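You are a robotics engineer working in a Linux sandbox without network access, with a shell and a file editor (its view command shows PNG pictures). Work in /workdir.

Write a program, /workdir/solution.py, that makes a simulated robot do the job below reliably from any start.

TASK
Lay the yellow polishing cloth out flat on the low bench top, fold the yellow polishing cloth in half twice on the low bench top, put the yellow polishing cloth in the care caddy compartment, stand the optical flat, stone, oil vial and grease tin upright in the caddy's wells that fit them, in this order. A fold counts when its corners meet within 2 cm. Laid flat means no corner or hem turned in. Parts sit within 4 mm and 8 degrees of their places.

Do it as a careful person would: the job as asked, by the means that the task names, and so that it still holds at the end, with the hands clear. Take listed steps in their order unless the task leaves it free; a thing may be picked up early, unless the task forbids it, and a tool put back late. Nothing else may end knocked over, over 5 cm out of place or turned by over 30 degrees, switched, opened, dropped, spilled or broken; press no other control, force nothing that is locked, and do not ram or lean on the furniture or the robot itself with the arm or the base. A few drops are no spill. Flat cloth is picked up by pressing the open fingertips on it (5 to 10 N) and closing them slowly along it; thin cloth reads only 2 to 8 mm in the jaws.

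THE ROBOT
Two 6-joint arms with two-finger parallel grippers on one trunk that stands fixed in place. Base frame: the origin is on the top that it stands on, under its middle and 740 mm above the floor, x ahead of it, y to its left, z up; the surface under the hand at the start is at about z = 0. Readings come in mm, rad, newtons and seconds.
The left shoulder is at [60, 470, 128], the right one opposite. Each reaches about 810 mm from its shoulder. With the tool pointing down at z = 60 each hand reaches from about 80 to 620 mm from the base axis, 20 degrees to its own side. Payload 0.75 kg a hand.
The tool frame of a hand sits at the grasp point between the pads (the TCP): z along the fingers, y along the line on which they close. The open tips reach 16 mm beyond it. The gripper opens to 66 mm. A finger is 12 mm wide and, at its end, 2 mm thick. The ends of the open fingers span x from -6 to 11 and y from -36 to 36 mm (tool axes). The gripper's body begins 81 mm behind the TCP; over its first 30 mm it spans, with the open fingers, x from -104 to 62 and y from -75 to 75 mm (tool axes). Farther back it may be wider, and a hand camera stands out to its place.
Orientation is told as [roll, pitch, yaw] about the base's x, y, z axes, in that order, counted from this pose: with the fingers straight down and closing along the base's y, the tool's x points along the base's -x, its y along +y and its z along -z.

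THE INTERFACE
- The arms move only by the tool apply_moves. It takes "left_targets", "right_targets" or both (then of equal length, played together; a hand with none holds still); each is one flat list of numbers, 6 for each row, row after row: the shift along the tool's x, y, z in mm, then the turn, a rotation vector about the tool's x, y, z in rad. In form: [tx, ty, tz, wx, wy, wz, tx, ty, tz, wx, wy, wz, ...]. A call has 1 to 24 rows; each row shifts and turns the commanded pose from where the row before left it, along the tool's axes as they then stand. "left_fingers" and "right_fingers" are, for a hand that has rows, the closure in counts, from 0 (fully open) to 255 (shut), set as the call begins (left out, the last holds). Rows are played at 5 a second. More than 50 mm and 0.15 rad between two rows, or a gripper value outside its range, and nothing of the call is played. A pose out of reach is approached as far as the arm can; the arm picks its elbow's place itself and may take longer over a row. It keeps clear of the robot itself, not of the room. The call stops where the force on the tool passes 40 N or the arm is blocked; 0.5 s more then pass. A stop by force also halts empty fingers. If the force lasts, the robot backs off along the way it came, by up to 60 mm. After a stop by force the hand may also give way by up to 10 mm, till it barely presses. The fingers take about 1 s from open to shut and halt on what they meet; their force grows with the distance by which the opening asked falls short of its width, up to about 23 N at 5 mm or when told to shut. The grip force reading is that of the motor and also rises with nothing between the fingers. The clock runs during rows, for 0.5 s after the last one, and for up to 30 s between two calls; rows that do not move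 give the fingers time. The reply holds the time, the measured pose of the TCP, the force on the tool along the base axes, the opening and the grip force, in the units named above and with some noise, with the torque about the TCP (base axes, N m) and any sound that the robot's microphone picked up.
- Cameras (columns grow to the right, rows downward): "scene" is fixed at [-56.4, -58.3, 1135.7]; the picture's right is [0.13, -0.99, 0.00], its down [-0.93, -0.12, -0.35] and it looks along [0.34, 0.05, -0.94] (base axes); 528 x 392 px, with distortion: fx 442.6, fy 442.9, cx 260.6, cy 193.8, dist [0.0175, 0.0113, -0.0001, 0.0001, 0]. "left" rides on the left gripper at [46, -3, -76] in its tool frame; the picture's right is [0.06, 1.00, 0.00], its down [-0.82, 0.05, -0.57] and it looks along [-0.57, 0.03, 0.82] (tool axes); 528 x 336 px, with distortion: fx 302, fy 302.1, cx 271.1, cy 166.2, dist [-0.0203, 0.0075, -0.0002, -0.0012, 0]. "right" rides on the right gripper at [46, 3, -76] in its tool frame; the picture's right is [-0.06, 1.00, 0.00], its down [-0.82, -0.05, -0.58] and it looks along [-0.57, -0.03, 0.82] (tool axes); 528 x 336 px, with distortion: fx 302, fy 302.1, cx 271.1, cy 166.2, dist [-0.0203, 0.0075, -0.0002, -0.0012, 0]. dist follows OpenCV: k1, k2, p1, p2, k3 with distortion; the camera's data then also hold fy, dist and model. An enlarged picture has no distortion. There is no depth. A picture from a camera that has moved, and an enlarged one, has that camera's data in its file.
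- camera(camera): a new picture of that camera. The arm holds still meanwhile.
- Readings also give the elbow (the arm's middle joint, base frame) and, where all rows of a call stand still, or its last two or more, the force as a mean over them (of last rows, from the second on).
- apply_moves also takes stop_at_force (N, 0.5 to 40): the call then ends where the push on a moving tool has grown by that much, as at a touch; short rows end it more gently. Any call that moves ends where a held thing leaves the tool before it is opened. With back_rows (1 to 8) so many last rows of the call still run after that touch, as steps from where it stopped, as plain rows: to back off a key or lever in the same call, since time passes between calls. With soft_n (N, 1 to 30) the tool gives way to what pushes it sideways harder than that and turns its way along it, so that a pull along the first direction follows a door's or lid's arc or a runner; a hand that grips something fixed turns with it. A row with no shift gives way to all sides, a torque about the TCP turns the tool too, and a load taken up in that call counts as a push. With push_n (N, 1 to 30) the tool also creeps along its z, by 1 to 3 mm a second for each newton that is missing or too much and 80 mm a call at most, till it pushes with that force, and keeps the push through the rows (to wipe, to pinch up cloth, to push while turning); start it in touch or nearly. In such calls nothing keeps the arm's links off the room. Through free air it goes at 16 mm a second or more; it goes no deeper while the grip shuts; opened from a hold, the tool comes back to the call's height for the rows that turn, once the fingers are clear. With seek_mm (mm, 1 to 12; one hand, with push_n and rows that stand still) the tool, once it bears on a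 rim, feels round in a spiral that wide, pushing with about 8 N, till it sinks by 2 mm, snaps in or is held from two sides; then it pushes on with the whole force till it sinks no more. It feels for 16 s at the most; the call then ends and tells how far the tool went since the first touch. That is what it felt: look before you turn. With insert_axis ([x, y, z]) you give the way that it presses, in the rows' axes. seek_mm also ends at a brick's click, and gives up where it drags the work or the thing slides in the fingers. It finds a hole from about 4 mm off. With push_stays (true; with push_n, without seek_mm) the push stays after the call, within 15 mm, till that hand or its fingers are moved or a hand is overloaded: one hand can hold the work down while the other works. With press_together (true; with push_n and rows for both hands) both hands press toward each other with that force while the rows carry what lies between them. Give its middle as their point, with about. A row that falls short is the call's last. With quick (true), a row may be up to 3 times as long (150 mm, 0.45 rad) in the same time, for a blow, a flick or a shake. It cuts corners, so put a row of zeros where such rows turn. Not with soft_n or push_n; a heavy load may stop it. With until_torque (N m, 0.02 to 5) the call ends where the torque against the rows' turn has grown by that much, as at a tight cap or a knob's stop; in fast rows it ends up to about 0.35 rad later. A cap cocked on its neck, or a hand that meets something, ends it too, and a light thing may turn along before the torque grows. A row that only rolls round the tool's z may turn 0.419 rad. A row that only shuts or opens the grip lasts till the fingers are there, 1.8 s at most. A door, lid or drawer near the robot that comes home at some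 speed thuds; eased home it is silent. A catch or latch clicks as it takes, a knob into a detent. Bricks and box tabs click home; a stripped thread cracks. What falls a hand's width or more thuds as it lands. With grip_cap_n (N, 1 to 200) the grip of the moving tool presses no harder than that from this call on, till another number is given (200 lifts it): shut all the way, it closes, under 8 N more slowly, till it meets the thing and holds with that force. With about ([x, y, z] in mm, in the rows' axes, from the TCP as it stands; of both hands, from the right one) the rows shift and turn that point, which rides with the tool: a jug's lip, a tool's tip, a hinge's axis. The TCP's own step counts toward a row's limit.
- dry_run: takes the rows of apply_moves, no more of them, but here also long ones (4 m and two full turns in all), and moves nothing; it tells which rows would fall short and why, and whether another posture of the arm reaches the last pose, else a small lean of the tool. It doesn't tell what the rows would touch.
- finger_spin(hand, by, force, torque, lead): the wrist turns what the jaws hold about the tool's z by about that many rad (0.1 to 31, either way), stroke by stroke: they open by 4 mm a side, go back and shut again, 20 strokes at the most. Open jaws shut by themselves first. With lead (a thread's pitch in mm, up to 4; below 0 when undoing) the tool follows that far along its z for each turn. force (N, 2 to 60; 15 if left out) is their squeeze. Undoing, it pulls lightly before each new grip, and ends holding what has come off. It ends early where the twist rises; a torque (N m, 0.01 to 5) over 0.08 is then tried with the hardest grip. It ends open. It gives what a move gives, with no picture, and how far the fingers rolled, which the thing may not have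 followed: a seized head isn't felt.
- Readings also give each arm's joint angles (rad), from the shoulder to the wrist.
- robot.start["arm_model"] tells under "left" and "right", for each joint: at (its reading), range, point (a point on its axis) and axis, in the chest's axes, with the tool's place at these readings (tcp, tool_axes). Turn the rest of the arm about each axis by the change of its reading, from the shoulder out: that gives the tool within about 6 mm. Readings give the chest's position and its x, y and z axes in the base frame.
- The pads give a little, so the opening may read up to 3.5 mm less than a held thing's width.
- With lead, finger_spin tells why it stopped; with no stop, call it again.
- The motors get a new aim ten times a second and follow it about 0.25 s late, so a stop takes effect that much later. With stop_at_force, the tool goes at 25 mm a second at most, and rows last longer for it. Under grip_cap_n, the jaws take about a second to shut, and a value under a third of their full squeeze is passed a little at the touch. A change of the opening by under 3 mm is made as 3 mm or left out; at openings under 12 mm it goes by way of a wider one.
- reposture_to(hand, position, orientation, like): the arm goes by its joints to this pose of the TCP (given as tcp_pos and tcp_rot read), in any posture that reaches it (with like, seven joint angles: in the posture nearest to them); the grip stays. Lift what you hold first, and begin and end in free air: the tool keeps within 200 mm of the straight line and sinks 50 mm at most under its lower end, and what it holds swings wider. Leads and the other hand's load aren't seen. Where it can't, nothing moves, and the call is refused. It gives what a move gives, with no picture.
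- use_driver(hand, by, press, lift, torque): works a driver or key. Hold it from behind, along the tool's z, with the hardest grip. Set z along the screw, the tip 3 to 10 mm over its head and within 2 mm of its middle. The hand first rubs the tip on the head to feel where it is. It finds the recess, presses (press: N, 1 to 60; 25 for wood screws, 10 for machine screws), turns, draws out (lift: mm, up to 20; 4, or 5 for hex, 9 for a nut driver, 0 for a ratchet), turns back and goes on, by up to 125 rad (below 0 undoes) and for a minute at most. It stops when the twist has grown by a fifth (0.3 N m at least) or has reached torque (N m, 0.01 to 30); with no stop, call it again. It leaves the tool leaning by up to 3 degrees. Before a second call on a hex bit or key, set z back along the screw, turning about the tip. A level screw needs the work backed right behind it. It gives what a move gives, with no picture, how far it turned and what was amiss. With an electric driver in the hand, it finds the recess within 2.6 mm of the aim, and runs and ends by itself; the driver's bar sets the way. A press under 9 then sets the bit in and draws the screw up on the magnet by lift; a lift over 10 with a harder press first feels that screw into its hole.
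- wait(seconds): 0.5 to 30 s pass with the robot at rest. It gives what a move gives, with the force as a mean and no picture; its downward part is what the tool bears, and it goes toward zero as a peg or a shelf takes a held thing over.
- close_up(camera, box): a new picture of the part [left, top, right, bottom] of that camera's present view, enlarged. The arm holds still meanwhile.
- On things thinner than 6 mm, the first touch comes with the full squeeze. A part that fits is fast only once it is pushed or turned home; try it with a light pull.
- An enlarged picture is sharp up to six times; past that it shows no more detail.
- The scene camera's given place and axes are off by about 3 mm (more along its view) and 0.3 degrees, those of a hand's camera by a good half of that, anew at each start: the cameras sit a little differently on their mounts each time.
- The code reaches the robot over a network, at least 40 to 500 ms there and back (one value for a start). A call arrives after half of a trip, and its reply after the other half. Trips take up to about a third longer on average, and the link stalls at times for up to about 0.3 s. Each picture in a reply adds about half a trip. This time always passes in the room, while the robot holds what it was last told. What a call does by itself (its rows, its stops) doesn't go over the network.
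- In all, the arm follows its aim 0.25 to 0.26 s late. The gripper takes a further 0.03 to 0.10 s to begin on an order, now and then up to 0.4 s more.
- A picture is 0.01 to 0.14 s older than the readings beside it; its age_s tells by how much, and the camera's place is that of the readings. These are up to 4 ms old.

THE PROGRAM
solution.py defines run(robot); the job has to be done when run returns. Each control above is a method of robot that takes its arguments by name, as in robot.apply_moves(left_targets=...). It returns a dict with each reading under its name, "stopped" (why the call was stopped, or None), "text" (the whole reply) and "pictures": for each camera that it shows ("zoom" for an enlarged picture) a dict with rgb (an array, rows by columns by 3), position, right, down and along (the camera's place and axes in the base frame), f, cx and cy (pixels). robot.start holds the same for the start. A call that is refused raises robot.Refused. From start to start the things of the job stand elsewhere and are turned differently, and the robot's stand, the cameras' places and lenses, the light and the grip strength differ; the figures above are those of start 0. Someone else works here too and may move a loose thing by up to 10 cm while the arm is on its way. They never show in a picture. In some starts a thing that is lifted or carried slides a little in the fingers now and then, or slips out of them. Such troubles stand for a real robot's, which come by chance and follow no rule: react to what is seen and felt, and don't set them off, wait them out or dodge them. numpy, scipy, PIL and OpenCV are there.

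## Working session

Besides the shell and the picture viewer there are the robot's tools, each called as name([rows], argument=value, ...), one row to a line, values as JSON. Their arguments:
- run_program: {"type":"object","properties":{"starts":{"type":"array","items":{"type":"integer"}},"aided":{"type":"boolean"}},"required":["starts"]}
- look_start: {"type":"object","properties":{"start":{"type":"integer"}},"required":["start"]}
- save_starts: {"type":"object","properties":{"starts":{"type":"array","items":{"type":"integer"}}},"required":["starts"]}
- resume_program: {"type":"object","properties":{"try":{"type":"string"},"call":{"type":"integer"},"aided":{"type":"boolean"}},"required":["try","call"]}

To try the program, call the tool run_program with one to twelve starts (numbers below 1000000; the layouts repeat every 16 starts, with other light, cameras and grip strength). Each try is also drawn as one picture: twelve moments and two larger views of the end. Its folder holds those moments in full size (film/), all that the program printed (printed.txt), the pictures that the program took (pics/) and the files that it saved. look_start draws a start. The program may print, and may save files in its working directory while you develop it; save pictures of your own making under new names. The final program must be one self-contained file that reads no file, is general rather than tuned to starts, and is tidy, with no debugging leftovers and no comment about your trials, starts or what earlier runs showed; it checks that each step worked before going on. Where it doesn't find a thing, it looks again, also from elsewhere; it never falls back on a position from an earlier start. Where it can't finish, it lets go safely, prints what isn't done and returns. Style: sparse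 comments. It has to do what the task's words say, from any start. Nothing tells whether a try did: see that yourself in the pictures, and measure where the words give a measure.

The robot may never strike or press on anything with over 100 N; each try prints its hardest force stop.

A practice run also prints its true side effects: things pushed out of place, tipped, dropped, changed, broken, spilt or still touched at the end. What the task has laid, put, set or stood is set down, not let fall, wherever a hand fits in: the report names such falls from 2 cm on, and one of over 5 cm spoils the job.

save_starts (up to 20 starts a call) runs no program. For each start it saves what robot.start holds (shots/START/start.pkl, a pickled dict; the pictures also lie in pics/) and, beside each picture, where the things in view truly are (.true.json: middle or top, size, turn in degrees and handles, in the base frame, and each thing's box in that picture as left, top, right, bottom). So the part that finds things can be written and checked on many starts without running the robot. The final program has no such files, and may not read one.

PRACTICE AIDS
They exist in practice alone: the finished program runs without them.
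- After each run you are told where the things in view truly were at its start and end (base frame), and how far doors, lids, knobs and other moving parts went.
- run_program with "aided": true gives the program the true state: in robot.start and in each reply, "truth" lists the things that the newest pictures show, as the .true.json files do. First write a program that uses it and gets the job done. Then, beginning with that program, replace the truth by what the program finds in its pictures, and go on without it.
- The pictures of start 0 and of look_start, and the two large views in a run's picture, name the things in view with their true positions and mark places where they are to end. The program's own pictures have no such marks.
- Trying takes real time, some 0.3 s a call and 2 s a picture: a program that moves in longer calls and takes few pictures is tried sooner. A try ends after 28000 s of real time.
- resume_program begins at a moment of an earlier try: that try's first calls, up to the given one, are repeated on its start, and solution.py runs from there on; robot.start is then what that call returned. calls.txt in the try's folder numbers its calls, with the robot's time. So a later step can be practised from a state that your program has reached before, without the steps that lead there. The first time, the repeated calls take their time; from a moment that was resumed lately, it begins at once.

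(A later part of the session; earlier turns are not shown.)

```bash
cd /workdir; cat src/40_cloth.py
```

```text
# ---------------------------------------------------------------- the cloth

SIDE = 313.0
PINCH = 48.0
INSET = 14.0
FOLD_X = 234.0
RAMP = 250.0
HANGS = 138.0
SKEW = 7.0
HANG = vec(340, 0, 580)
LAY = [(-25, 335), (-25, 282), (95, 238), (245, 75), (325, 22), (317, 4)]
DRAW = [(60, 350), (0, 300), (90, 262), (220, 200), (320, 100), (395, 14)]
# The second fold swings one end of the strip about its middle: bearing and rise in degrees, and slack.
ROLL = [(10, 6, 2), (25, 10, 5), (45, 13, 8), (67, 15, 8), (90, 18, 8), (105, 22, 7), (120, 27, 5), (135, 31, 3),
        (150, 32, 1), (163, 31, 0), (170, 22, 0), (176, 12, 0), (180, 0, 0)]


def sides_of(corners):
    return np.linalg.norm(corners - np.roll(corners, -1, 0), axis=1)


class Hold:
    """A place on a hem: u runs along the hem toward the other hold, v into the cloth."""

    def __init__(self, place, u, inside, skip=0.0):
        self.u, self.v = u, vec(-u[1], u[0]) * inside
        self.place = place + skip * u

    def spot(self, outline, slant, margin):
        """Where to pinch a ridge that runs at this angle to the hem, with both fingers on the cloth."""
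        c, s, half = abs(math.cos(slant)), abs(math.sin(slant)), PINCH / 2
        margin += 16 * s * c
        first = (self.place + self.u * (margin + max(INSET, half * s + 6 * c + 3))
                 + self.v * (margin + max(INSET, half * c + 6 * s + 3)))
        across = heading(bearing(self.u) + slant + math.pi / 2)[:2]
        for along, inward in sorted(itertools.product(range(0, 50, 4), (0, 3, 6)), key=lambda d: d[0] + 3 * d[1]):
            spot = first + along * self.u + inward * self.v
            if outline.covers(spot + np.outer((-1, 0, 1), across * (half + 2))).all():
                return spot
        return None


class Cloth:
    def __init__(self, bench):
        self.bench, self.rig = bench, bench.rig
        self.outline, self.random = None, np.random.default_rng(0)
        taken = (bench.heights() > 0) & (MAP.points()[..., 0] > 150) & (MAP.points()[..., 1] > 60)
        taken &= MAP.fill(apply(bench.caddy, level(rectangle((0, 0), CADDY_HALF + 5)))) == 0
        self.limit = float(np.clip(MAP.points()[taken][:, 1].min(initial=230), 85, 230))
        self.y, self.margin, self.way, self.drawn = min(self.limit - 195, -45), 0.0, 1, 0

    def look(self, z=2.0):
        rough = Outline(self.bench.overview())
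        if rough.area < 5000:
            raise Failed("the cloth is not to be seen")
        self.outline = Outline(self.rig.zoom(np.vstack([level(rough.points + d, h) for d in (-35, 35) for h in (0, 10)])), z)
        return self.outline

    def pinch(self, goals, opening=PINCH, push=7, heights=(20, 8)):
        rig = self.rig
        rig.travel({h: shifted(T, 50 * UP) for h, T in goals.items()}, 140, fingers={h: opening for h in goals})
        # Pressing makes the soft arm creep away from its shoulder.
        rig.lower({h: shifted(T, 2.5 * unit(at(rig.arm[h].shoulder - T[:3, 3], 0))) for h, T in goals.items()}, heights)
        rig.press({h: [None] * 7 for h in goals}, push)
        rig.press({h: [None] * 6 for h in goals}, push, {h: 0 for h in goals})
        log("  pinch", [(h, tip_of(rig.where(h)) - tip_of(T), rig.width(h)) for h, T in goals.items()])
        self.ease_off(goals)
        self.margin = 0.0 if self.holds(goals) else (self.margin + 4) % 16
        return self.holds(goals)

    def ease_off(self, hands):
        """Lifts the hands off the bench, into which they are still aimed after a push."""
        rig = self.rig
        for _ in range(2):
            if min(tip_of(rig.where(h))[2] for h in hands) < 8:
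                rig.follow({h: [self.nudged(h, 26 * UP)] for h in hands}, 13)

    def nudged(self, hand, by):
        T = self.rig.where(hand)
        return stretch_to(self.rig.arm[hand], tip_of(T) + by, T[:3, :3], 588)

    def holds(self, hands):
        return all(self.rig.width(h) > 0.7 for h in hands)

    def let_go(self, hands, opening=36, away=(0, 0, 0)):
        self.rig.grip({h: opening for h in hands}, 3)
        self.rig.follow({h: [self.nudged(h, z * UP + np.multiply(away, z / 70)) for z in (25, 70)] for h in hands}, 20)

    def put_down(self, hands):
        """Lowers whatever the hands still hold onto the free bench, and lets go."""
        rig = self.rig
        holding = [h for h in hands if self.holds([h])]
        for h in hands:
            if h not in holding:
                rig.grip({h: 36}, 2)
                rig.follow({h: [self.nudged(h, vec(0, 40 * np.sign(rig.arm[h].shoulder[1]), 60))]}, 25)
                rig.park(h)
        if len(holding) == 1 and tip_of(rig.where(holding[0]))[2] > 100:
            self.trail(holding[0])
        elif holding:
            floor = ndimage.maximum_filter(self.bench.heights(), 41)
            tips = {h: tip_of(rig.where(h)) for h in holding}
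            rig.follow({h: [self.nudged(h, UP * min(0, MAP.sample(floor, [p])[0] + 25 - p[2]))] for h, p in tips.items()}, 25)
            self.let_go(holding)

    def hanging(self, hand, tip):
        arm = self.rig.arm[hand]
        return stretch_to(arm, tip, pointing_down(bearing(tip - arm.shoulder)))

    def trail(self, hand):
        """Lays the cloth that hangs from one hand on the middle of the bench."""
        rig = self.rig
        z = max(tip_of(rig.where(hand))[2], 300)
        rig.follow({hand: [self.nudged(hand, 40 * UP)]}, 25)
        rig.travel({hand: self.hanging(hand, vec(450, self.y, min(z, 420)))}, min(z, 420), 30)
        rig.follow({hand: [self.hanging(hand, vec(x, self.y, z)) for x, z in ((390, 200), (280, 30))]}, 25)
        self.let_go([hand])

    # ------------------------------------------------------------ bringing the corners out

    def lift_way(self, hand, T):
        """Poses that lift the cloth clear of the bench and let it hang over the middle."""
        arm, start = self.rig.arm[hand], tip_of(T)
        twist, out = wrap(bearing(-T[:3, 0]) - bearing(start - arm.shoulder)), at(start - arm.shoulder, 0)
        top = at(arm.shoulder + unit(out) * np.clip(norm(out), 330, 540), 520)
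        stations = np.array([[*at(start, 40), twist], [*at(start, 200), 0.6 * twist], [*top, 0], [*HANG, 0]])
        marks = [a + (b - a) * s for a, b in zip(stations, stations[1:]) for s in (0, 0.25, 0.5, 0.75)] + [stations[-1]]
        return [stretch_to(arm, m[:3], pointing_down(bearing(m[:3] - arm.shoulder) + m[3])) for m in marks]

    def lift(self, tips):
        """Hangs the cloth from one hand, taking it near a tip of its outline."""
        heights, options = self.bench.heights("tray"), []
        for tip in tips:
            spot = self.outline.hold_near(tip["at"], tip["inward"], PINCH + 32 + self.margin)
            worth = tip["own"] - tip["angle"] + 1.5 * self.random.random()
            for hand, off, flip, lean in itertools.product(HANDS, (-0.6, 0, 0.6), (0, math.pi), np.arange(-0.6, 0.61, 0.2)):
                arm, T = self.rig.arm[hand], tip_pose(at(spot, 0), leaning(bearing(tip["inward"]) + off + flip, lean))
                comfort = ease(arm, [T, shifted(T, 50 * UP)])
                if comfort > 0 and clearance(heights, T, PINCH) > 8:
                    options.append((worth + 4 * comfort - abs(lean) - 0.4 * abs(off) - 0.15 * abs(arm.inverse(T)[0][5]), hand, T))
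        for _, hand, T in sorted(options, key=lambda option: -option[0])[:30]:
            way = self.lift_way(hand, T)
            if ease(self.rig.arm[hand], way) > 0:
                log(" lift", hand, tip_of(T))
                if self.pinch({hand: T}) and not self.rig.follow({hand: way}, 30) and self.holds([hand]):
                    return hand
                return self.put_down([hand])
        raise Failed("the cloth is out of reach")

    def catch(self, hand):
        """Takes the hanging cloth's lowest tip, which is one of its corners."""
        rig, inward = self.rig, -np.sign(self.rig.arm[hand].shoulder[1])
        near, rays = at(HANG, 270), []
        for place, yaw, back in ((70, 78, 190), (118, 112, 160), (70, 78, 190)):
            T = tip_pose(near - back * heading(inward * math.radians(place)), leaning(inward * math.radians(yaw), 1.0))
            T = stretch_to(rig.arm[hand], tip_of(T), T[:3, :3], 590)
            rig.travel({hand: T}, 100, fingers={hand: FULL_OPEN})
            view = rig.look(hand, learn=False)
            seen = low_rays(view, near)
            dbg_low(view, seen)
            rays += [seen] if seen else []
            near = at(near, np.clip(seen[0][1][2], 160, 380) if seen else 380)
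            if len(rays) == 2:
                break
        else:
            return False
        tips = [(p[2] + 2 * miss, p - UP * miss / 2) for p, miss in itertools.starmap(crossing, itertools.product(*rays))
                if miss < 50 and norm((p - HANG)[:2]) < 150]
        log("  catch", [crossing(*r) for r in itertools.product(*rays)])
        if not tips:
            return False
        tip = min(tips, key=lambda t: t[0])[1]
        for yaw in inward * np.radians((105, 95, 115, 85, 125)):
            way = [tip_pose(tip + 17 * UP + s * heading(yaw), leaning(yaw, 1.45)) for s in (-100, -60, -30, 20)]
            if ease(rig.arm[hand], way) > 0:
                for T, step in zip(way, (30, 20, 16, 16)):
                    rig.follow({hand: [T]}, step)
                dbg_low(rig.look(hand, learn=False), [(0, tip)])
                rig.grip({hand: 0}, 6)
                log("  caught", rig.width(hand), tip_of(rig.where(hand)) - tip)
                return self.holds([hand])
        return False

    def draw_out(self):
        """Lays the cloth, which hangs between the hands, on the bench with its flaps trailing."""
        rig = self.rig
        gap = norm(tip_of(rig.where("left")) - tip_of(rig.where("right"))) + 30
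        y, ways, self.way = min(self.y, self.limit - 55 - gap / 2), {}, -self.way
        for hand, side in zip(HANDS, (1, -1)):
            arm, now = rig.arm[hand], rig.where(hand)
            way = [stretch_to(arm, vec(360 + self.way * (s - 230), y + side * gap / 2, z), pointing_down(-side * 1.2))
                   for s, z in DRAW]
            ways[hand] = [rig.within_reach(hand, between(now, way[0], s)) for s in (0.25, 0.5, 0.75)] + way
        log("  draw", self.way, gap, y, [round(ease(rig.arm[h], ways[h]), 2) for h in HANDS])
        if rig.follow(ways, 22):
            return self.put_down(HANDS)
        self.let_go(HANDS)

    def hand_over(self, giver):
        rig, taker, ways = self.rig, other(giver), {}
        for hand in HANDS:
            arm = rig.arm[hand]
            goal = self.hanging(hand, HANG + (0, 95 * np.sign(arm.shoulder[1]), -30))
            ways[hand] = [rig.within_reach(hand, between(rig.where(hand), goal, s)) for s in np.linspace(0.2, 1, 5)]
        rig.follow(ways, 25)
        rig.grip({giver: FULL_OPEN}, 4)
        rig.follow({giver: [ways[giver][-1] @ pose(-90 * UP, np.eye(3))], taker: [ways[taker][-1]]}, 25)
        return taker

    def shake_out(self, tips):
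        """Hangs the cloth up, and gets hold of two places on it that lie far apart."""
        rig, hand = self.rig, self.lift(tips)
        needed = 315
        for twist in (0.0, 0.6, -0.6, 0.0, 0.5) if hand else ():
            T = self.hanging(hand, HANG)
            rig.follow({hand: [stretch_to(rig.arm[hand], HANG, turn(twist * UP) @ T[:3, :3])]}, 20, 0.08)
            rig.grip({hand: 0}, 4)
            if not self.holds([hand]):
                break
            if self.catch(other(hand)):
                if norm(tip_of(rig.where("left")) - tip_of(rig.where("right"))) > needed:
                    return self.draw_out()
                log("  hand over")
                hand, needed = self.hand_over(hand), needed - 45
        if hand:
            self.put_down(HANDS)

    # ------------------------------------------------------------ two hands

    def hauls(self, grips, stations, slants=None):
        """Poses of both hands through stations (x, y, z, bearing from right to left, gap), from where they pinch."""
        tips = [tip_of(grips[h]) for h in HANDS]
        first = vec(*(tips[0] + tips[1])[:2] / 2, 30, bearing(tips[0] - tips[1]), norm(tips[0] - tips[1]))
        stations = [first + (0, 0, 60, 0, 0)] + [vec(*s) for s in stations]
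        marks = [(first, 0.0)] + [(a + (b - a) * s, min(1.0, max(0.0, k - 1 + s)))
                                  for k, (a, b) in enumerate(zip([first] + stations, stations)) for s in (0.25, 0.5, 0.75, 1.0)]
        ways = {}
        for hand, side in zip(HANDS, (0.5, -0.5)):
            T, slant = grips[hand], (slants or {}).get(hand, 0.0)
            yaw, lean = bearing(-T[:3, 0]), math.asin(T[2, 0] * -1)
            ways[hand] = [stretch_to(self.rig.arm[hand], m[:3] + side * m[4] * heading(m[3]),
                                     leaning(yaw + m[3] - first[3] + slant * s, lean * (1 - s))) for m, s in marks]
        return ways

    def spread_plan(self, holds, span):
        """Pinches at two holds, and the way on which the cloth is lifted, stretched and drawn out on the bench."""
        heights, best = self.bench.heights(), (-np.inf,)
        for pair in (holds, holds[::-1]):
            line = bearing(pair[0].place - pair[1].place)
            swing = wrap(math.pi / 2 - line)
            if abs(swing) > 2.0:
                continue
            options = []
            for hand, hold in zip(HANDS, pair):
                arm, found = self.rig.arm[hand], {0: [], math.pi: []}
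                spots = {s: hold.spot(self.outline, s, self.margin) for s in np.radians((0, 30, -30, 60, -60, 90))}
                for slant, flip, lean in itertools.product(spots, found, np.arange(-0.7, 0.71, 0.175)):
                    if spots[slant] is None:
                        continue
                    T = tip_pose(at(spots[slant], 0), leaning(bearing(hold.u) + slant + flip, lean))
                    comfort = ease(arm, [T, shifted(T, 50 * UP)])
                    if comfort > 0 and clearance(heights, T, PINCH) > 8:
                        found[flip].append((4 * comfort - 0.6 * abs(lean) - 0.7 * abs(slant) - 0.08 * abs(arm.inverse(T)[0][5]),
                                            T, (spots[slant] - hold.place) @ hold.u, slant, lean))
                options.append([o for some in found.values() for o in sorted(some, key=lambda option: -option[0])[:7]])
            pairs = sorted(itertools.product(*options), key=lambda p: -p[0][0] - p[1][0])
            for left, right in [p for p in pairs if hands_apart(p[0][1], p[1][1]) > 14][:60]:
                score = left[0] + right[0] - 0.15 * abs(swing)
                if score <= best[0]:
                    break
                grips = {"left": left[1], "right": right[1]}
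                now = tip_of(left[1]) - tip_of(right[1])
                end = bearing(now) + wrap(math.pi / 2 - bearing(now))
                slants = {h: wrap(bearing(now * s) - bearing(hold.u)) for h, hold, s in zip(HANDS, pair, (-1, 1))}
                gap = max(span - left[2] - right[2], norm(now) - 10)
                way = -np.sign(np.cross(at(pair[0].u, 0), at(pair[0].v, 0))[2])
                x = 350 - 205 * way
                ways = self.hauls(grips, [(x + 90 * way, self.y, 240, end, max(norm(now), min(gap, norm(now) + 50)))]
                                  + [(x + s * way, self.y, z, end, gap) for s, z in LAY], slants)
                if (all(ease(self.rig.arm[h], ways[h]) > 0 for h in HANDS)
                        and min(map(hands_apart, *ways.values())) > 10):
                    best = (score, grips, ways, way)
                    self.info = (np.degrees([left[3], right[3]]), np.array([left[4], right[4]]), way, np.degrees(swing).round())
        return best[1:]

    def slackened(self, ways, reached):
        """The hands' ways, drawn together if the taut cloth has held them back."""
        gaps = [tip_of(A) - tip_of(B) for A, B in zip(*ways.values())]
        gap = norm(tip_of(self.rig.where("left")) - tip_of(self.rig.where("right")))
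        log("   gap", round(norm(gaps[reached])), round(gap))
        if norm(gaps[reached]) < gap + 18:
            return ways
        return {h: [shifted(T, side * unit(d) * min(0.0, gap - norm(d))) for T, d in zip(ways[h], gaps)]
                for h, side in zip(HANDS, (0.5, -0.5))}

    def spread(self, grips, ways, way):
        rig = self.rig
        if not self.pinch(grips):
            return self.put_down(HANDS)
        for first, last in ((1, 9), (9, 13), (13, -4)):
            stopped = rig.follow({h: w[first:last] for h, w in ways.items()}, 25)
            ways = self.slackened(ways, last - 1)
            if stopped and last < 0 or not self.holds(HANDS):
                return self.put_down(HANDS)
        st(rig, "down")
        rig.follow({h: w[-1:] for h, w in ways.items()}, 8)
        rig.play({h: [None] * 4 for h in HANDS}, push_n=6)
        stroke = {h: [self.nudged(h, (s * way, 0, 0)) for s in (0, 0, 3, 7, 12, 18, 24, 30)] for h in HANDS}
        rig.play(stroke, {h: 58 for h in HANDS}, push_n=6)
        self.ease_off(HANDS)
        self.let_go(HANDS, 58)
        self.drawn = way

    def smooth(self, corners, way):
        """Strokes the hem that was held outward with the shut fingertips, to draw out the pinches' ridge."""
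        rig, lead = self.rig, corners[[2, 1] if way > 0 else [3, 0]]
        out = at(unit(lead.mean(0) - corners.mean(0)), 0)
        u = unit(at(lead[1] - lead[0], 0))
        goals = {h: shifted(stretch_to(rig.arm[h], at(p, 0) + 30 * s * u + 28 * out, leaning(bearing(s * u), 0)), -40 * out)
                 for h, p, s in zip(HANDS, lead, (1, -1))}
        rig.travel({h: shifted(T, 40 * UP) for h, T in goals.items()}, 130, fingers={h: 0 for h in HANDS})
        rig.lower(goals, (18, 7))
        rig.play({h: [None] * 5 for h in HANDS}, push_n=7)
        rig.follow({h: [self.nudged(h, 40 * out)] for h in HANDS}, 8, push_n=7)
        self.ease_off(HANDS)
        self.let_go(HANDS, 0)

    def tauten(self, ends, insets, by):
        """Pins one corner with a fingertip and draws the opposite one away from it."""
        rig, order = self.rig, np.argsort(-ends[:, 1])
        d = unit(at(ends[order[0]] - ends[order[1]], 0))
        outward = dict(zip(HANDS, (d, -d)))
        goals = {h: self.hanging(h, at(ends[k], 0) - insets[k] * outward[h]) for h, k in zip(HANDS, order)}
        hand = min(HANDS, key=lambda h: outward[h][0])
        span = lambda: (tip_of(rig.where("left")) - tip_of(rig.where("right"))) @ d
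        rig.travel({h: shifted(T, 40 * UP) for h, T in goals.items()}, 130, fingers={h: 0 for h in HANDS})
        rig.lower(goals, (18, 7))
        rig.press({h: [None] * 5 for h in HANDS}, 4)
        start, led = span(), 0.0
        for _ in range(8):
            step = min(start + by - span(), 6.0)
            if step < 0.7:
                break
            rig.play({hand: [self.nudged(hand, step * outward[hand])]})
            led += step
        rig.play({hand: [self.nudged(hand, 0.7 * (span() - start - led) * outward[hand])]})
        log("  tauten", round(by, 1), round(span() - start, 1))
        self.ease_off(HANDS)

    def spreads(self, tips):
        """Pairs of holds on one hem, with the hem's length between them, the most promising first."""
        def hold(tip, way):
            hem = tip["hems"][way]
            return Hold(tip["at"], unit(hem[:70][-1] - hem[0]), way)

        options = []
        for a, way in itertools.product(tips, (1, -1)):
            hem, start = a["hems"][way], hold(a, way)
            length, back = norm(hem[-1] - hem[0]), unit(hem[-70:][0] - hem[-1])
            if length > 190:
                ends = [b for b in tips if norm(b["at"] - hem[-1]) < 25 and norm(b["at"] - a["at"]) > SIDE - 25]
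                end = Hold(ends[0]["at"], back, -way) if ends else Hold(hem[-1], back, -way, 8.0)
                worth = length / 100 + 2 * a["own"] + sum(0.5 + 2 * b["own"] for b in ends[:1])
                options.append((worth, [start, end], SIDE if ends else norm(end.place - start.place)))
            for b in tips:
                gap = b["at"] - a["at"]
                if way > 0 and min(a["own"], b["own"]) > 0.5 and 140 < norm(gap) < SIDE + 12:
                    end = hold(b, -1)
                    facing = min(start.u @ unit(gap), -end.u @ unit(gap))
                    if facing > 0.2:
                        options.append((norm(gap) / 200 + facing + 2 * (a["own"] + b["own"]), [start, end], SIDE))
        options = [(worth + 0.4 * self.random.random(), *rest) for worth, *rest in options]
        return sorted((o for o in options if o[0] > 4.2 - 2.5 * self.outline.area / SIDE ** 2), key=lambda option: -option[0])

    def step(self):
        tips = self.outline.tips()
        for worth, holds, span in self.spreads(tips)[:5]:
            plan = self.spread_plan(holds, span)
            log(" pair", round(worth, 1), holds[0].place, holds[1].place, round(span), bool(plan))
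            if plan:
                log("  plan", self.info, self.margin)
                return self.spread(*plan)
        self.shake_out(tips)

    def laid_out(self, corners, gaps):
        """Whether the cloth lies roughly open, and square to the robot."""
        sides, mid = sides_of(corners), corners.mean(0)
        return (sides.min() > 275 and sides.max() < 330 and gaps.max() < 38 and self.outline.area > 0.86 * SIDE ** 2
                and abs(mid[0] - 340) < 85 and abs(mid[1] - self.y) < 50 and abs(bearing(corners[1] - corners[0])) < 0.35)

    def flatten(self):
        """Works on the cloth till it lies flat, with no corner or hem turned in; returns its corners."""
        tried = []
        for _ in range(45):
            corners, gaps = self.look().quadrangle()
            sides, drawn, self.drawn = sides_of(corners), self.drawn, 0
            short = SIDE * math.sqrt(2) + vec(SKEW, -SKEW) - np.linalg.norm(corners[:2] - corners[2:], axis=1)
            worst, slack = gaps.argmax(), short.argmax()
            dbg_state(self, corners, gaps, sides, short)
            if not self.laid_out(corners, gaps):
                tried.clear()
                self.step()
            elif drawn and sides.min() < 305:
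                log(" smooth")
                self.smooth(corners, drawn)
            elif gaps[worst] > 9.5 and ("comb", worst) not in tried:
                tried.append(("comb", worst))
                log(" comb", worst)
                self.comb(corners, gaps, worst)
            elif gaps[worst] > 12.5:
                tried.clear()
                log(" turn over", worst)
                self.turn_over(corners, worst)
            elif sides.min() > 298 and np.ptp(short) > 4 and tried.count("tauten") < 3:
                tried.append("tauten")
                self.tauten(corners[slack::2], np.maximum(gaps[slack::2] + 13, 20), np.ptp(short) / 2 + np.clip(short.mean(), 0, 3) + 3.5)
            elif sides.min() > 303:
                return corners
            else:
                tried.clear()
                self.step()
        raise Failed("the cloth does not come to lie flat")

    # ------------------------------------------------------------ folding

    def halve(self, corners, way, end, spare):
        """Lifts the cloth by a ridge across it and lays it down double, the lower layer longer by twice spare."""
        rig, near, far = self.rig, level(corners[[3, 0]]), level(corners[[2, 1]])
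        ends = (near + far) / 2 - way * np.outer(spare, unit((far - near).sum(0)))
        u = unit(ends[1] - ends[0])
        grips = {h: tip_pose(p + s * INSET * u, leaning(bearing(-s * u), 0)) for h, p, s in zip(HANDS, ends, (1, -1))}
        gap, leg = norm(ends[1] - ends[0]) - 2 * INSET, HANGS + max(0.0, *spare)
        stations = [(way * (end - ends[:, 0].mean()), leg + 22), (RAMP, leg + 22), (RAMP - 8, leg + 6), (RAMP - 130, leg - 26), (45, 42), (0, 13)]
        ways = self.hauls(grips, [(end - way * back, self.y, z, math.pi / 2, gap) for back, z in stations])
        if (not self.pinch(grips) or rig.follow({h: w[1:13] for h, w in ways.items()}, 16) or st(rig, "hung")
                or rig.follow({h: w[16:17] for h, w in ways.items()}, 16) or st(rig, "ramp")
                or rig.follow({h: w[17:] for h, w in ways.items()}, 16) or not self.holds(HANDS)):
            return self.put_down(HANDS)
        st(rig, "laid")
        return True

    def turn_over(self, corners, k):
        """Doubles the cloth so that a corner which is turned under lies upside down, opens it, and spreads the cloth anew."""
        way = np.sign(corners[k, 0] - corners[:, 0].mean())
        if self.halve(corners, way, 335 + 95 * way, (38.0, 38.0)):
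            self.let_go(HANDS, away=(12 * way, 0, 0))
            corners, gaps = self.look().quadrangle()
            dbg_state(self, corners, gaps, sides_of(corners), 0)
            if 9.5 < gaps[k ^ 1] < 38:
                self.comb(corners, gaps, k ^ 1)

    def comb(self, corners, gaps, k):
        """Holds the cloth down with one finger while the other skims outward over a corner that is turned up."""
        rig, d, options = self.rig, at(unit(unit(corners[k - 1] - corners[k]) + unit(corners[k - 3] - corners[k])), 0), []
        start = at(corners[k], 0) + (2 * gaps[k] + 10) * d
        for hand, flip, lean in itertools.product(HANDS, (1, -1), np.arange(-0.6, 0.61, 0.15)):
            T = tip_pose(start, turn(0.06 * np.cross(UP, d)) @ leaning(bearing(d) + flip * math.pi / 2, lean))
            comfort = ease(rig.arm[hand], [T, shifted(T, 50 * UP), shifted(T, -40 * d)])
            if comfort > 0 and clearance(self.bench.heights(), T, FULL_OPEN) > 8:
                options.append((4 * comfort - abs(lean) - 0.1 * abs(rig.arm[hand].inverse(T)[0][5]), hand, T))
        if not options:
            return
        _, hand, T = max(options, key=lambda option: option[0])
        rig.travel({hand: shifted(T, 50 * UP)}, 130, fingers={hand: 6})
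        rig.lower({hand: T}, (20, 7))
        rig.press({hand: [None] * 5}, 4)
        rig.press({hand: [self.nudged(hand, -s * d) for s in (12, 20, 26, 31, 35, 35)]}, 4, {hand: FULL_OPEN})
        self.ease_off([hand])

    def arc(self, end, marks=ROLL):
        """Poses that swing the strip's right end about its middle and to this place on its left end."""
        start = tip_of(self.rig.where("right"))
        mid, out, way = at(start + end, 24) / 2, at(start - end, 0) / 2, []
        for a, rise, slack in marks:
            a, rise = bearing(out) + math.radians(a), math.radians(rise)
            tip = mid + (norm(out) - slack) * (math.cos(rise) * heading(a) + math.sin(rise) * UP)
            way.append(stretch_to(self.rig.arm["right"], tip, leaning(a, 0)))
        return way

    def roll(self, way):
        rig = self.rig
        if rig.follow({"right": way}, 15):
            return self.put_down(["right"])
        rig.follow({"right": way[-1:]}, 10)
        st(rig, "rolled")
        self.let_go(["right"], 26, away=(-45, 0, 0))

    def stow(self):
        """Tows the folded cloth by its closed corner, low over the caddy's wall and into the compartment."""
        rig, arm, caddy = self.rig, self.rig.arm["right"], self.bench.caddy
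        closed = min(self.outline.tips(), key=lambda t: t["at"].sum())["at"]
        d = unit(at(self.outline.mid - closed, 0))
        start, mid = at(closed, 0) + 17 * d, apply(caddy, level(TRAY_MID))
        way = max((caddy[:3, :3] @ heading(a) for a in np.radians((45, 135, 225, 315))), key=lambda w: w @ unit(mid - start))
        yaw, twist = bearing(d), wrap(bearing(-way) - bearing(d))
        back, entry, end = start - 30 * d, mid - 190 * way, mid + 94 * way
        stations = [(at(start - 10 * d, 30), 0, -0.15), (at(back, 65), 0, -0.3)]
        stations += [(at(back + (entry - back) * s, 65), s, -0.3) for s in (0.25, 0.5, 0.75, 1.0)]
        stations += [(at(end - 60 * way, 65), 1, -0.3), (at(end - 20 * way, 25), 1, -0.15), (at(end, 8), 1, 0)]
        poses = [stretch_to(arm, p, leaning(yaw + twist * s, lean)) for p, s, lean in stations]
        if (not self.pinch({"right": tip_pose(start, leaning(yaw, 0))}, 56, 3, (26, 14, 6))
                or st(rig, "shut") or rig.follow({"right": poses[:2]}, 14) or rig.follow({"right": poses[2:7]}, 19)
                or st(rig, "over") or rig.follow({"right": poses[7:]}, 12)):
            return self.put_down(["right"])
        self.let_go(["right"], 50)
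```

```bash
cd /workdir; cat src/20_see.py src/30_job.py
```

```text
# ---------------------------------------------------------------- finding things

BENCH = Grid((0, -760), (720, 640), 4.0)
CADDY_HALF = vec(115, 150)
CADDY_TOP, CADDY_FLOOR = 22.0, 5.0
TRAY_MID, TRAY_HALF = vec(0, -35), 108.4
WELLS = {"flat": (vec(-84.1, 112), 23.3), "stone": (vec(-21.3, 112), vec(10.5, 26.5)),
         "vial": (vec(30.5, 112), 15.3), "tin": (vec(88.4, 112), 19.3)}


def white_of(view):
    """The bench top's colour in this picture."""
    top = BENCH.warp(view, view.rgb)[20:140, 70:320].reshape(-1, 3).astype(float)
    top = top[top.min(1) > 40]
    top = top[np.ptp(top, axis=1) < 0.3 * top.mean(1)]
    if len(top) < 30:
        return np.full(3, 200.0)
    return np.median(top[top.mean(1) >= np.percentile(top.mean(1), 40)], axis=0)


def colours(view):
    """Masks of the colours that the things have."""
    hue, sat, val = cv2.split(cv2.cvtColor((view.rgb / view.white).astype(np.float32), cv2.COLOR_RGB2HSV))
    band = lambda lo, hi: (hue - lo) % 360 < hi - lo
    return {"yellow": band(35, 66) & (sat > 0.42) & (val > 0.16),
            "wood": band(12, 35) & (sat > 0.3) & (sat < 0.7) & (val > 0.42),
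            "green": band(95, 175) & (sat > 0.18) & (val > 0.12)}


def rectangle(mid, half):
    return np.asarray(mid, float) + np.array([[-1, -1], [1, -1], [1, 1], [-1, 1]]) * half


def circle(mid, radius, count=32):
    a = np.linspace(0, 2 * math.pi, count, endpoint=False)
    return np.asarray(mid, float) + radius * np.c_[np.cos(a), np.sin(a)]


def level(P, z=0.0):
    P = np.asarray(P, float)
    return np.concatenate([P[..., :2], np.full(P.shape[:-1] + (1,), z)], -1)


def flat_pose(x, y, yaw, z=0.0):
    return pose(vec(x, y, z), turn([0, 0, yaw]))


def yaw_of(T):
    return bearing(T[:3, 0])


def along_outline(polygon, spacing=6.0, skip=3.0):
    """Points on a counter-clockwise polygon's sides, and the sides' outward normals."""
    points, normals = [], []
    for a, b in zip(polygon, np.roll(polygon, -1, 0)):
        d, length = unit(b - a), norm(b - a)
        marks = np.linspace(skip, length - skip, max(2, int(length / spacing))) if length > 3 * skip else [length / 2]
        points += [a + d * s for s in marks]
        normals += [(d[1], -d[0])] * len(marks)
    return np.array(points), np.array(normals)


def best_match(layers, reach, yaws):
    """The level pose at which painted patterns fit top views best; layers are (top view, paint(grid, pose))."""
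    n = math.ceil(reach / BENCH.cell)
    patch = Grid(-np.full(2, n * BENCH.cell), np.full(2, (n + 0.5) * BENCH.cell), BENCH.cell)
    best = (-np.inf, None)
    for yaw in yaws:
        T = flat_pose(0, 0, yaw)
        score = sum(cv2.filter2D(top, -1, paint(patch, T).astype(np.float32), borderType=cv2.BORDER_CONSTANT)
                    for top, paint in layers)
        _, most, _, cell = cv2.minMaxLoc(score)
        if most > best[0]:
            best = (most, flat_pose(*BENCH.to_world(cell), yaw))
    return best[0] * BENCH.cell ** 2, best[1]


def edge_offsets(view, uv, normals, reach, darker=False):
    """How far (px) along each normal the strongest edge lies, and how strong it is."""
    steps = np.arange(-reach - 1, reach + 1.01, 0.5)
    path = (uv[:, None] + normals[:, None] * steps[:, None]).astype(np.float32)
    profile = np.sqrt(cv2.remap(view.rgb.astype(np.float32, copy=False), path[..., 0], path[..., 1], cv2.INTER_LINEAR))
    slope = ndimage.gaussian_filter1d(profile, 1.6, axis=1, order=1)
    strength = (np.maximum(-slope.sum(2), 0) / 1.7 if darker else np.linalg.norm(slope, axis=2))[:, 1:-1]
    steps = steps[1:-1]
    i = np.argmax(strength * np.exp(-0.5 * (steps / reach) ** 2), axis=1).clip(1, len(steps) - 2)
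    a, b, c = (strength[np.arange(len(i)), i + k] for k in (-1, 0, 1))
    inside = ((path > 1) & (path < [view.w - 2, view.h - 2])).all((1, 2))
    peak = (b >= a) & (b >= c) & inside
    return steps[i] + 0.25 * ((a - c) / np.minimum(a - 2 * b + c, -1e-6)).clip(-2, 2), b * peak


def fit_edges(views, edges, x, spread, reaches, darker=False):
    """Moves the parameters x till edges(x, view) -> (points, tangents, shifts by x) lie on the pictures' edges.

    Returns them with the share of points that found their edge."""
    start, x, share = np.array(x, float), np.array(x, float), 0.0
    for reach in reaches:
        rows, misses, total = [], [], 0
        for view in views:
            P, N, shift = edges(x, view)
            uv = view.project(P)
            keep = view.shows(uv) & ((P - view.eye) @ view.T[:3, 2] > 20)
            if keep.sum() < 4:
                continue
            P, N, shift, uv = P[keep], N[keep], shift[keep], uv[keep]
            tangent = view.project(P + N) - uv
            n = tangent[:, ::-1] * [1, -1] / np.linalg.norm(tangent, axis=1, keepdims=True).clip(1e-6)
            scale = np.median(view.K[0, 0] / ((P - view.eye) @ view.T[:3, 2]))
            offset, strength = edge_offsets(view, uv, n, max(2.0, reach * scale), darker)
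            slopes = np.stack([((view.project(P + 0.01 * shift[:, k]) - uv) * n).sum(1) / 0.01
                               for k in range(len(x))], 1)
            good = strength > 0.12
            rows.append(slopes[good] / scale)
            misses.append(offset[good] / scale)
            total += len(P)
        if not rows or sum(map(len, misses)) < 8:
            return x, 0.0
        A, y, step = np.vstack(rows), np.concatenate(misses), np.zeros(len(x))
        for _ in range(6):
            w = 4 / (1 + ((y - A @ step) / max(0.4, reach / 4)) ** 2)
            step = np.linalg.solve(A.T @ (A * w[:, None]) + np.diag(1 / np.square(spread)),
                                   A.T @ (w * y) + (start - x) / np.square(spread))
        x += step
        share = (abs(y - A @ step) < 0.8).sum() / total
    return x, share


def well_outline(name):
    mid, size = WELLS[name]
    return rectangle(mid, size) if name == "stone" else circle(mid, size, 40)


def paint_caddy(grid, T, wood):
    place = lambda polygon: apply(T, level(polygon))
    holes = grid.fill(place(rectangle(TRAY_MID, TRAY_HALF)))
    for name in WELLS:
        grid.fill(place(well_outline(name)), holes)
    top = grid.fill(place(rectangle((0, 0), CADDY_HALF))) * (1.0 - holes)
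    return 3 * top - holes if wood else holes - top


def guess_caddy(view):
    masks = colours(view)
    layers = [(BENCH.warp(view, masks[c].astype(np.float32), CADDY_TOP), lambda g, T, w=c == "wood": paint_caddy(g, T, w))
              for c in ("wood", "green")]
    score, T = best_match(layers, 195, np.radians(np.arange(0, 360, 4)))
    return T if score > 20000 else None


def fit_caddy(views, T, filled=(), reaches=(9, 6, 3, 2, 1.5), stretch=1e-4):
    """Fits the caddy to the rims of its empty hollows and its far sides; returns its pose, the fit's share and its scale."""
    hollows = [rectangle(TRAY_MID, TRAY_HALF)] + [well_outline(name) for name in WELLS if name not in filled]
    rims, normals = (np.vstack(a) for a in zip(*(along_outline(hollow, 4.0, 2.0) for hollow in hollows)))
    sides, outward = along_outline(rectangle((0, 0), CADDY_HALF), 4.0, 10.0)

    def edges(x, view):
        M = flat_pose(*x[:3])
        far = ((apply(inv(M), view.eye)[:2] - sides) * outward).sum(1) < 0
        P, N = (level(np.vstack(a)) @ M[:3, :3].T for a in ((rims, sides[far]), (normals, outward[far])))
        return (x[3] * P + at(x, CADDY_TOP), np.cross(UP, N),
                np.stack([P * 0 + (1, 0, 0), P * 0 + (0, 1, 0), np.cross(UP, P), P], 1))

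    x, share = fit_edges(views, edges, [*T[:2, 3], yaw_of(T), 1.0], (10, 10, 0.1, stretch), reaches, darker=True)
    return flat_pose(*x[:3]), share, x[3]


class Outline:
    """The cloth's outline on the bench."""

    def __init__(self, view, z=2.0):
        self.view, self.grid = view, Grid((-40, -760), (740, 640), 1.0)
        yellow = self.grid.warp(view, colours(view)["yellow"].astype(np.float32), z) > 0.5
        mask = cv2.morphologyEx(yellow.astype(np.uint8), cv2.MORPH_CLOSE, disc(2))
        contours = cv2.findContours(mask, cv2.RETR_EXTERNAL, cv2.CHAIN_APPROX_NONE)[0]
        contour = max(contours, key=cv2.contourArea, default=None)
        self.area = 0.0 if contour is None else cv2.contourArea(contour)
        if self.area < 500:
            return
        self.mask = cv2.drawContours(np.zeros_like(mask), [contour], 0, 1, -1)
        P = ndimage.gaussian_filter1d(self.grid.to_world(contour[:, 0]), 1.0, axis=0, mode="wrap")
        P = np.vstack([P, P[:1]])[::1 if cv2.contourArea(P.astype(np.float32), True) > 0 else -1]
        run = np.r_[0, np.cumsum(np.linalg.norm(np.diff(P, axis=0), axis=1))]
        self.points = np.c_[tuple(np.interp(np.arange(0, run[-1]), run, P[:, k]) for k in (0, 1))]
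        self.mid = self.grid.to_world(np.argwhere(self.mask).mean(0)[::-1])

    def covers(self, P):
        return self.grid.sample(self.mask, P) > 0.5

    def angles(self, near, far):
        """The inner angle at each point, between the stretches from near to far mm on either side."""
        a, b = (np.roll(self.points, k * far, 0) - np.roll(self.points, k * near, 0) for k in (-1, 1))
        return (np.arctan2(b[:, 1], b[:, 0]) - np.arctan2(a[:, 1], a[:, 0])) % (2 * math.pi), a, b

    def lying_flat(self):
        """Where the outline casts no shade, as a hem on the bench does not and a fold does."""
        along = np.roll(self.points, -4, 0) - np.roll(self.points, 4, 0)
        out = along[:, ::-1] * [1, -1] / np.linalg.norm(along, axis=1, keepdims=True).clip(1e-6)
        grey = (self.grid.warp(self.view, self.view.rgb) / self.view.white).mean(2).astype(np.float32)
        near = np.median([self.grid.sample(grey, self.points + out * d) for d in (4, 5, 6, 7)], axis=0)
        gap = cv2.distanceTransform(1 - self.mask, cv2.DIST_L2, 3)
        bare = ((gap > 16) & (gap < 50) & (grey > 0.7)).astype(np.float32)
        bench = cv2.blur(grey * bare, (81, 81)) / (cv2.blur(bare, (81, 81)) + 1e-6)
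        shade = 1 - near / self.grid.sample(bench, self.points).clip(0.5)
        return np.clip((0.14 - ndimage.median_filter(shade, 15, mode="wrap")) / 0.08, 0, 1)

    def hem(self, i, way, flat):
        """The stretch of outline that runs straight and flat from point i."""
        order = (i + way * np.arange(min(len(self.points) // 2, 335))) % len(self.points)
        P, flat, end = self.points[order], flat[order], 30
        for k in range(30, len(P), 3):
            d = unit(P[k] - P[0])
            if abs((P[:k] - P[0]) @ [d[1], -d[0]]).max() > 5.0 + 0.025 * k:
                break
            if flat[:k].mean() > 0.6 and (flat[k - 20:k].mean() > 0.5 or k > 270):
                end = k
        return P[:end]

    def tips(self):
        """The outline's convex corners, with how much (0 to 1) each looks like one of the cloth's own."""
        close, wide = self.angles(0, 9)[0], self.angles(0, 24)[0]
        sides, a, _ = self.angles(5, 30)
        bend, flat, found = close + wide, self.lying_flat(), []
        for i in np.flatnonzero((bend == ndimage.minimum_filter1d(bend, 41, mode="wrap")) & (wide < 2.5)):
            lying = [flat[(i + way * np.arange(4, 34)) % len(flat)].mean() for way in (1, -1)]
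            doubt = 2.5 * abs(sides[i] - math.pi / 2) + 3.3 * max(close[i], 1.5) - 0.9 * min(lying) - 2.1 * max(lying)
            own = 1 / (1 + math.exp(doubt - 5.5))
            found.append({"at": self.points[i], "angle": sides[i], "own": own,
                          "inward": turn([0, 0, sides[i] / 2])[:2, :2] @ unit(a[i]),
                          "hems": {way: self.hem(i, way, flat) for way in (1, -1)}})
        return found

    def quadrangle(self):
        """Where the outline's four sides meet, counter-clockwise from the near right, and how far the cloth stays from there."""
        box = cv2.boxPoints(cv2.minAreaRect(self.points.astype(np.float32))).astype(float)
        lines = []
        for a, b in zip(box, np.roll(box, -1, 0)):
            d, length = unit(b - a), norm(b - a)
            s, off = (self.points - a) @ d, abs((self.points - a) @ [d[1], -d[0]])
            side = self.points[(s > 0.15 * length) & (s < 0.85 * length) & (off < 30)]
            line = cv2.fitLine(side.astype(np.float32), cv2.DIST_HUBER, 1.0, 0.01, 0.001).ravel() if len(side) > 20 else (*d, *a)
            lines.append(np.cross([line[2], line[3], 1.0], [line[2] + line[0], line[3] + line[1], 1.0]))
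        meet = np.cross(np.roll(lines, 1, 0), lines)
        corners = meet[:, :2] / np.where(abs(meet[:, 2:]) > 0.1, meet[:, 2:], 0.1)
        corners = np.array(sorted(corners, key=lambda corner: bearing(corner - self.mid)))
        return corners, np.linalg.norm(self.points - corners[:, None], axis=2).min(1)

    def hold_near(self, tip, toward, span):
        """Where fingers span mm apart, closing across the direction toward, find cloth near this tip."""
        side, offsets = vec(-toward[1], toward[0]), np.arange(-90.0, 91.0)
        for inset in range(20, 80, 2):
            line = tip + inset * toward + offsets[:, None] * side
            room = ndimage.minimum_filter1d(self.covers(line).astype(np.uint8), int(span) + 4) > 0
            room &= abs(offsets) < span / 2
            if room.any():
                return line[room][np.argmin(abs(offsets[room]))]
        return tip + 40 * toward


def low_rays(view, near):
    """Rays to the lowest tips of the hanging cloth, the lowest first; near is a point about under it."""
    mask = cv2.morphologyEx(colours(view)["yellow"].astype(np.uint8), cv2.MORPH_OPEN, np.ones((2, 2), np.uint8))
    contours = cv2.findContours(mask, cv2.RETR_EXTERNAL, cv2.CHAIN_APPROX_NONE)[0]
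    uv = max(contours, key=cv2.contourArea, default=np.zeros((0, 1, 2)))[:, 0].astype(float)
    if len(uv) < 120:
        return []
    rays, ahead = view.rays(ndimage.gaussian_filter1d(uv, 1.5, axis=0, mode="wrap")), unit(at(near - view.eye, 0))
    P = view.eye + rays * ((near - view.eye) @ ahead / (rays @ ahead))[:, None]
    z = P[:, 2]
    low = np.flatnonzero((z == ndimage.minimum_filter1d(z, 41, mode="wrap")) & (z < z.min() + 45))
    return [(view.eye, P[i]) for i in low[np.argsort(z[low])]]


def crossing(a, b):
    """Where two rays, each given by two points, pass closest, and by how much they miss."""
    u, v = unit(a[1] - a[0]), unit(b[1] - b[0])
    s, t = np.linalg.lstsq(np.c_[u, -v], b[0] - a[0], rcond=None)[0]
    p, q = a[0] + s * u, b[0] + t * v
    return (p + q) / 2, norm(p - q)


# ---------------------------------------------------------------- the bench and the caddy

MAP = Grid((-80, -800), (720, 640), 2.0)
BODY = np.array([[x, y, z] for x in np.linspace(-104, 62, 7) for y in np.linspace(-75, 75, 7) for z in (-81, -111)])

SURVEY = {"left": [(400, 170, -0.2, (0, 0)), (260, 60, -1.6, (0.1, -0.3)), (200, 120, -0.4, (-0.2, 0.1)),
                   (420, 150, -2.2, (0, 0)), (330, 230, -1.0, (0, 0)), (300, 40, 0.5, (0, -0.2))],
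          "right": [(190, -110, 1.6, (0, 0)), (270, 50, 0.3, (0.1, 0.4)), (290, -30, 2.2, (0.3, 0.1)),
                    (400, -90, 1.2, (0, 0)), (300, -380, -0.4, (0, 0)), (330, 0, 1.0, (0.2, 0.3))]}


def hand_points(T, opening):
    """Points on the fingers and the gripper's body."""
    depth = np.array([0, 8, 16, 28, 45, 70.0])
    fingers = [[x + 0.12 * d * np.sign(x), s * (opening / 2 + t * (2 + 0.42 * d)), FINGER_END[2] - d]
               for d in depth for x in (-6, 11) for s in (-1, 1) for t in (0, 1)]
    return apply(T, fingers), apply(T, BODY)


def gap_over(heights, P, most=21.0):
    """About how far these points stay from the things on a height map."""
    for gap in np.arange(0.0, most, 3.0):
        cells = MAP.to_cell(P[:, None, :2] + circle((0, 0), gap, 8)).round().astype(int)
        tops = heights[cells[..., 1].clip(0, MAP.shape[0] - 1), cells[..., 0].clip(0, MAP.shape[1] - 1)]
        if ((tops > 0) & (tops + gap > P[:, 2:])).any():
            return gap - 1.5
    return most


def clearance(heights, T, opening):
    fingers, body = hand_points(T, opening)
    return min(gap_over(heights, np.vstack([fingers, body])), body[:, 2].min())


def hands_apart(A, B):
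    """The gap between the bodies of two grippers."""
    gaps = []
    for D in (inv(A) @ B, inv(B) @ A):
        P = apply(D, BODY)
        gaps.append(np.linalg.norm(P - np.clip(P, (-104, -75, -200), (62, 75, -81)), axis=1).min())
    return min(gaps)


def ease(arm, poses):
    """How comfortably the arm takes all these poses; below 0 it may not."""
    margin = min(arm.margin(T) for T in poses)
    return min(margin, 0.05 + 0.2 * margin, 0.11)


class Bench:
    def __init__(self, rig):
        self.rig = rig
        self.caddy, self.home, self.board, self.parts, self.filled = None, None, None, {}, []

    def well(self, name, yaw=0.0):
        return self.caddy @ flat_pose(*WELLS[name][0], yaw, CADDY_FLOOR + HALF[name][2])

    def tray(self):
        return apply(self.caddy, level(rectangle(TRAY_MID, TRAY_HALF)))

    def overview(self):
        self.rig.park()
        self.rig.scene = self.rig.picture("scene")
        return self.rig.scene

    def calibrate(self):
        """Scales the scene camera by the caddy, maps the bench's grain, and learns from it how each arm's readings err."""
        rig = self.rig
        rig.white = self.overview().white
        rig.scene_scale = self.see_caddy()[1] + 0.001
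        self.overview()
        rig.speckles = Speckles(rig.tiles((60, -470), (620, 540)), Grid((0, -560), (680, 600)))
        for hand in HANDS:
            sighted, fixes = False, 0
            for x, y, yaw, lean in SURVEY[hand]:
                rig.travel({hand: pose(vec(x, y, 130), pointing_down(yaw, lean))}, fingers={hand: FULL_OPEN})
                sighted = sighted or rig.sight_fingers(hand)
                fixes += rig.look(hand).fixed
                log(hand, sighted, fixes, rig.mount_error[hand])
                if fixes >= 3 and sighted:
                    break
            if not fixes:
                raise Failed("the %s hand's camera finds no bearings on the bench" % hand)
            rig.park(hand)

    def see_caddy(self):
        """The caddy's pose, and how large it seems."""
        for _ in range(2):
            guess = guess_caddy(self.overview())
            if guess is not None:
                view = self.rig.zoom(apply(guess, level(rectangle((0, 0), CADDY_HALF + 15), CADDY_TOP)))
                T, share, scale = fit_caddy([view], guess, self.filled, stretch=0.01)
                log("caddy", T[:2, 3], round(math.degrees(yaw_of(T)), 1), round(share, 2), round(scale, 4))
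                if share > 0.3:
                    return T, scale
        raise Failed("the caddy is not to be seen")

    def find_caddy(self, touched=False):
        """Finds the caddy. If someone else has moved it, the place where it belongs moves with it."""
        T = self.see_caddy()[0]
        if self.home is None:
            self.home = T
        elif not touched and norm((T - self.caddy)[:3, 3]) > 25:
            self.home = flat_pose(*(self.home + T - self.caddy)[:2, 3], yaw_of(self.home) + yaw_of(T) - yaw_of(self.caddy))
            log("  home moved", self.home[:2, 3])
        self.caddy = T
        self.parts.update({name: self.well(name) for name in self.filled})
        return T

    def heights(self, *without):
        """A map of how high things stand on the bench."""
        things = [(circle((0, 0), 55), 900.0)]
        for arm in self.rig.arm.values():
            things += [(circle(arm.shoulder[:2], 122), 20.0), (circle(arm.shoulder[:2], 80), 190.0)]
        for T, half, top in ((self.board, BOARD_HALF[:2], 2 * BOARD_HALF[2]), (self.caddy, CADDY_HALF, CADDY_TOP)):
            if T is not None and not (T is self.caddy and "caddy" in without):
                things.append((apply(T, level(rectangle((0, 0), half))), top))
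        for name, T in self.parts.items():
            if name not in without:
                P = apply(T, hull_of(name))
                things.append((cv2.convexHull(P[:, :2].astype(np.float32))[:, 0], P[:, 2].max()))
        heights = np.max([MAP.fill(polygon) * np.float32(top) for polygon, top in things], axis=0)
        return heights * (1 - MAP.fill(self.tray())) if "tray" in without else heights

    def room(self, *without):
        """A map of how far each place is from things, and from the end of the work area."""
        P = MAP.points()
        free = (self.heights(*without) == 0) & (P[..., 0] < 590) & (P[..., 1] < 530)
        return cv2.distanceTransform(free.astype(np.uint8), cv2.DIST_L2, 5) * MAP.cell

    def floors(self, P):
        """The heights at which a part near this place may rest."""
        near = lambda T, half: T is not None and (abs(apply(inv(T), P)[:2]) < half + 25).all()
        if near(self.caddy, CADDY_HALF):
            return CADDY_FLOOR, CADDY_TOP, 0.0
        return (0.0, 2 * BOARD_HALF[2]) if self.board is None or near(self.board, BOARD_HALF[:2]) else (0.0,)

    def sill(self, P):
        """The height below which a part at this place is hidden in a well."""
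        return CADDY_TOP + 2 if any(norm((self.well(name)[:3, 3] - P)[:2]) < 20 for name in WELLS) else -np.inf

    def spots(self, name, views):
        """Places where the pictures seem to show a part, each with the picture that shows it best."""
        P = BENCH.points()
        allowed = (P[..., 0] < 680) & (P[..., 1] < 600) & (np.linalg.norm(P, axis=2) > 70)
        for arm in self.rig.arm.values():
            allowed &= np.linalg.norm(P - arm.shoulder[:2], axis=2) > 120
        for spot, view in spots_of(name, views, allowed):
            view = copy.copy(view)
            view.floor = self.sill(spot)
            T, quality = fit_part(name, [view], spot, self.floors(spot))
            log("  spot", name, T[:3, 3], round(quality, 2))
            if quality > 0.45:
                yield spot, view, T, quality

    def survey(self):
        """Finds the board and the parts about it."""
        guess = guess_board(self.overview())
        mid = vec(260, 340) if guess is None else guess[:2, 3]
        views = self.rig.tiles(mid - (160, 220), mid + (160, 200))
        self.board = None if guess is None else fit_board(views, guess)[0]
        for name in PARTS:
            for _, _, T, quality in self.spots(name, views):
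                if quality > 0.55:
                    self.parts[name] = T
                    break

    def hitches(self):
        """Stretches of wall that the fingers can grip, as (middle, outward bearing, thickness) in the caddy's frame."""
        wall = CADDY_HALF[0] - TRAY_HALF
        for s in np.arange(-84.0, 85.0, 12.0):
            yield vec(s, wall / 2 - CADDY_HALF[1]), -math.pi / 2, wall
            for side in (-1, 1):
                yield vec(side * (CADDY_HALF[0] - wall / 2), TRAY_MID[1] + s), math.pi / 2 * (1 - side), wall
        for mid, size in WELLS.values():
            rim = mid[1] + np.max(size)
            yield vec(mid[0], (rim + CADDY_HALF[1]) / 2), math.pi / 2, CADDY_HALF[1] - rim

    def plan_tow(self, start, goal):
        way, heights, best = unit(goal[:2, 3] - start[:2, 3]), self.heights("caddy"), (-np.inf,)
        for mid, outward, wall in self.hitches():
            pull = unit(start[:2, :2] @ mid) @ way
            if abs(pull) < 0.9:
                continue
            for hand, side, lean in ((h, s, k) for h in HANDS for s in (-1, 1) for k in np.arange(-0.6, 0.61, 0.15)):
                grip = tip_pose(at(mid, CADDY_TOP - 10), leaning(outward + side * math.pi / 2, lean))
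                poses = [start @ grip, shifted(start @ grip, 50 * UP), goal @ grip, shifted(goal @ grip, 50 * UP)]
                comfort = ease(self.rig.arm[hand], poses)
                score = 5 * comfort - math.acos(abs(pull)) + 0.3 * (pull > 0) - 0.2 * abs(lean)
                if comfort > 0 and score > best[0] and clearance(heights, start @ grip, wall + 16) > 4:
                    best = (score, hand, grip, wall)
        return best[1:]

    def slide_caddy(self, place, within=12.0):
        """Tows the caddy by its wall to the pose that place() gives."""
        rig = self.rig
        for _ in range(6):
            start, goal = self.caddy, place()
            if norm(goal[:2, 3] - start[:2, 3]) < within:
                return
            for share in (1.0, 0.75, 0.5, 0.25):
                end = between(start, goal, share)
                plan = self.plan_tow(start, end)
                if plan:
                    break
            else:
                break
            hand, grip, wall = plan
            opening = wall + 16
            rig.travel({hand: shifted(start @ grip, 55 * UP)}, fingers={hand: FULL_OPEN})
            view = rig.look(hand)
            seen, share, _ = fit_caddy([view], start, self.filled, (5, 3, 2))
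            log("tow", hand, grip[:3, 3], seen[:2, 3] - start[:2, 3], share)
            touched = share > 0.3 and norm(seen[:2, 3] - start[:2, 3]) < 8
            if touched:
                T = start @ grip
                rig.lower({hand: T}, (30, 17, 0), fingers={hand: opening})
                rig.grip({hand: 0}, 3)
                log("  grip", rig.width(hand), wall, rig.where(hand)[:3, 3] - T[:3, 3])
                if abs(rig.width(hand) - wall) < 5:
                    stop = rig.follow({hand: [end @ grip]}, 16)
                    log("  towed", stop, rig.where(hand)[:3, 3] - (end @ grip)[:3, 3], rig.force(hand), rig.width(hand))
                    rig.follow({hand: [end @ grip]}, 16)
                rig.grip({hand: opening}, 3)
                rig.follow({hand: [shifted(rig.where(hand), 50 * UP)]}, 20)
            self.find_caddy(touched)
        if norm(place()[:2, 3] - self.caddy[:2, 3]) > 3 * within:
            raise Failed("the caddy could not be slid")
```

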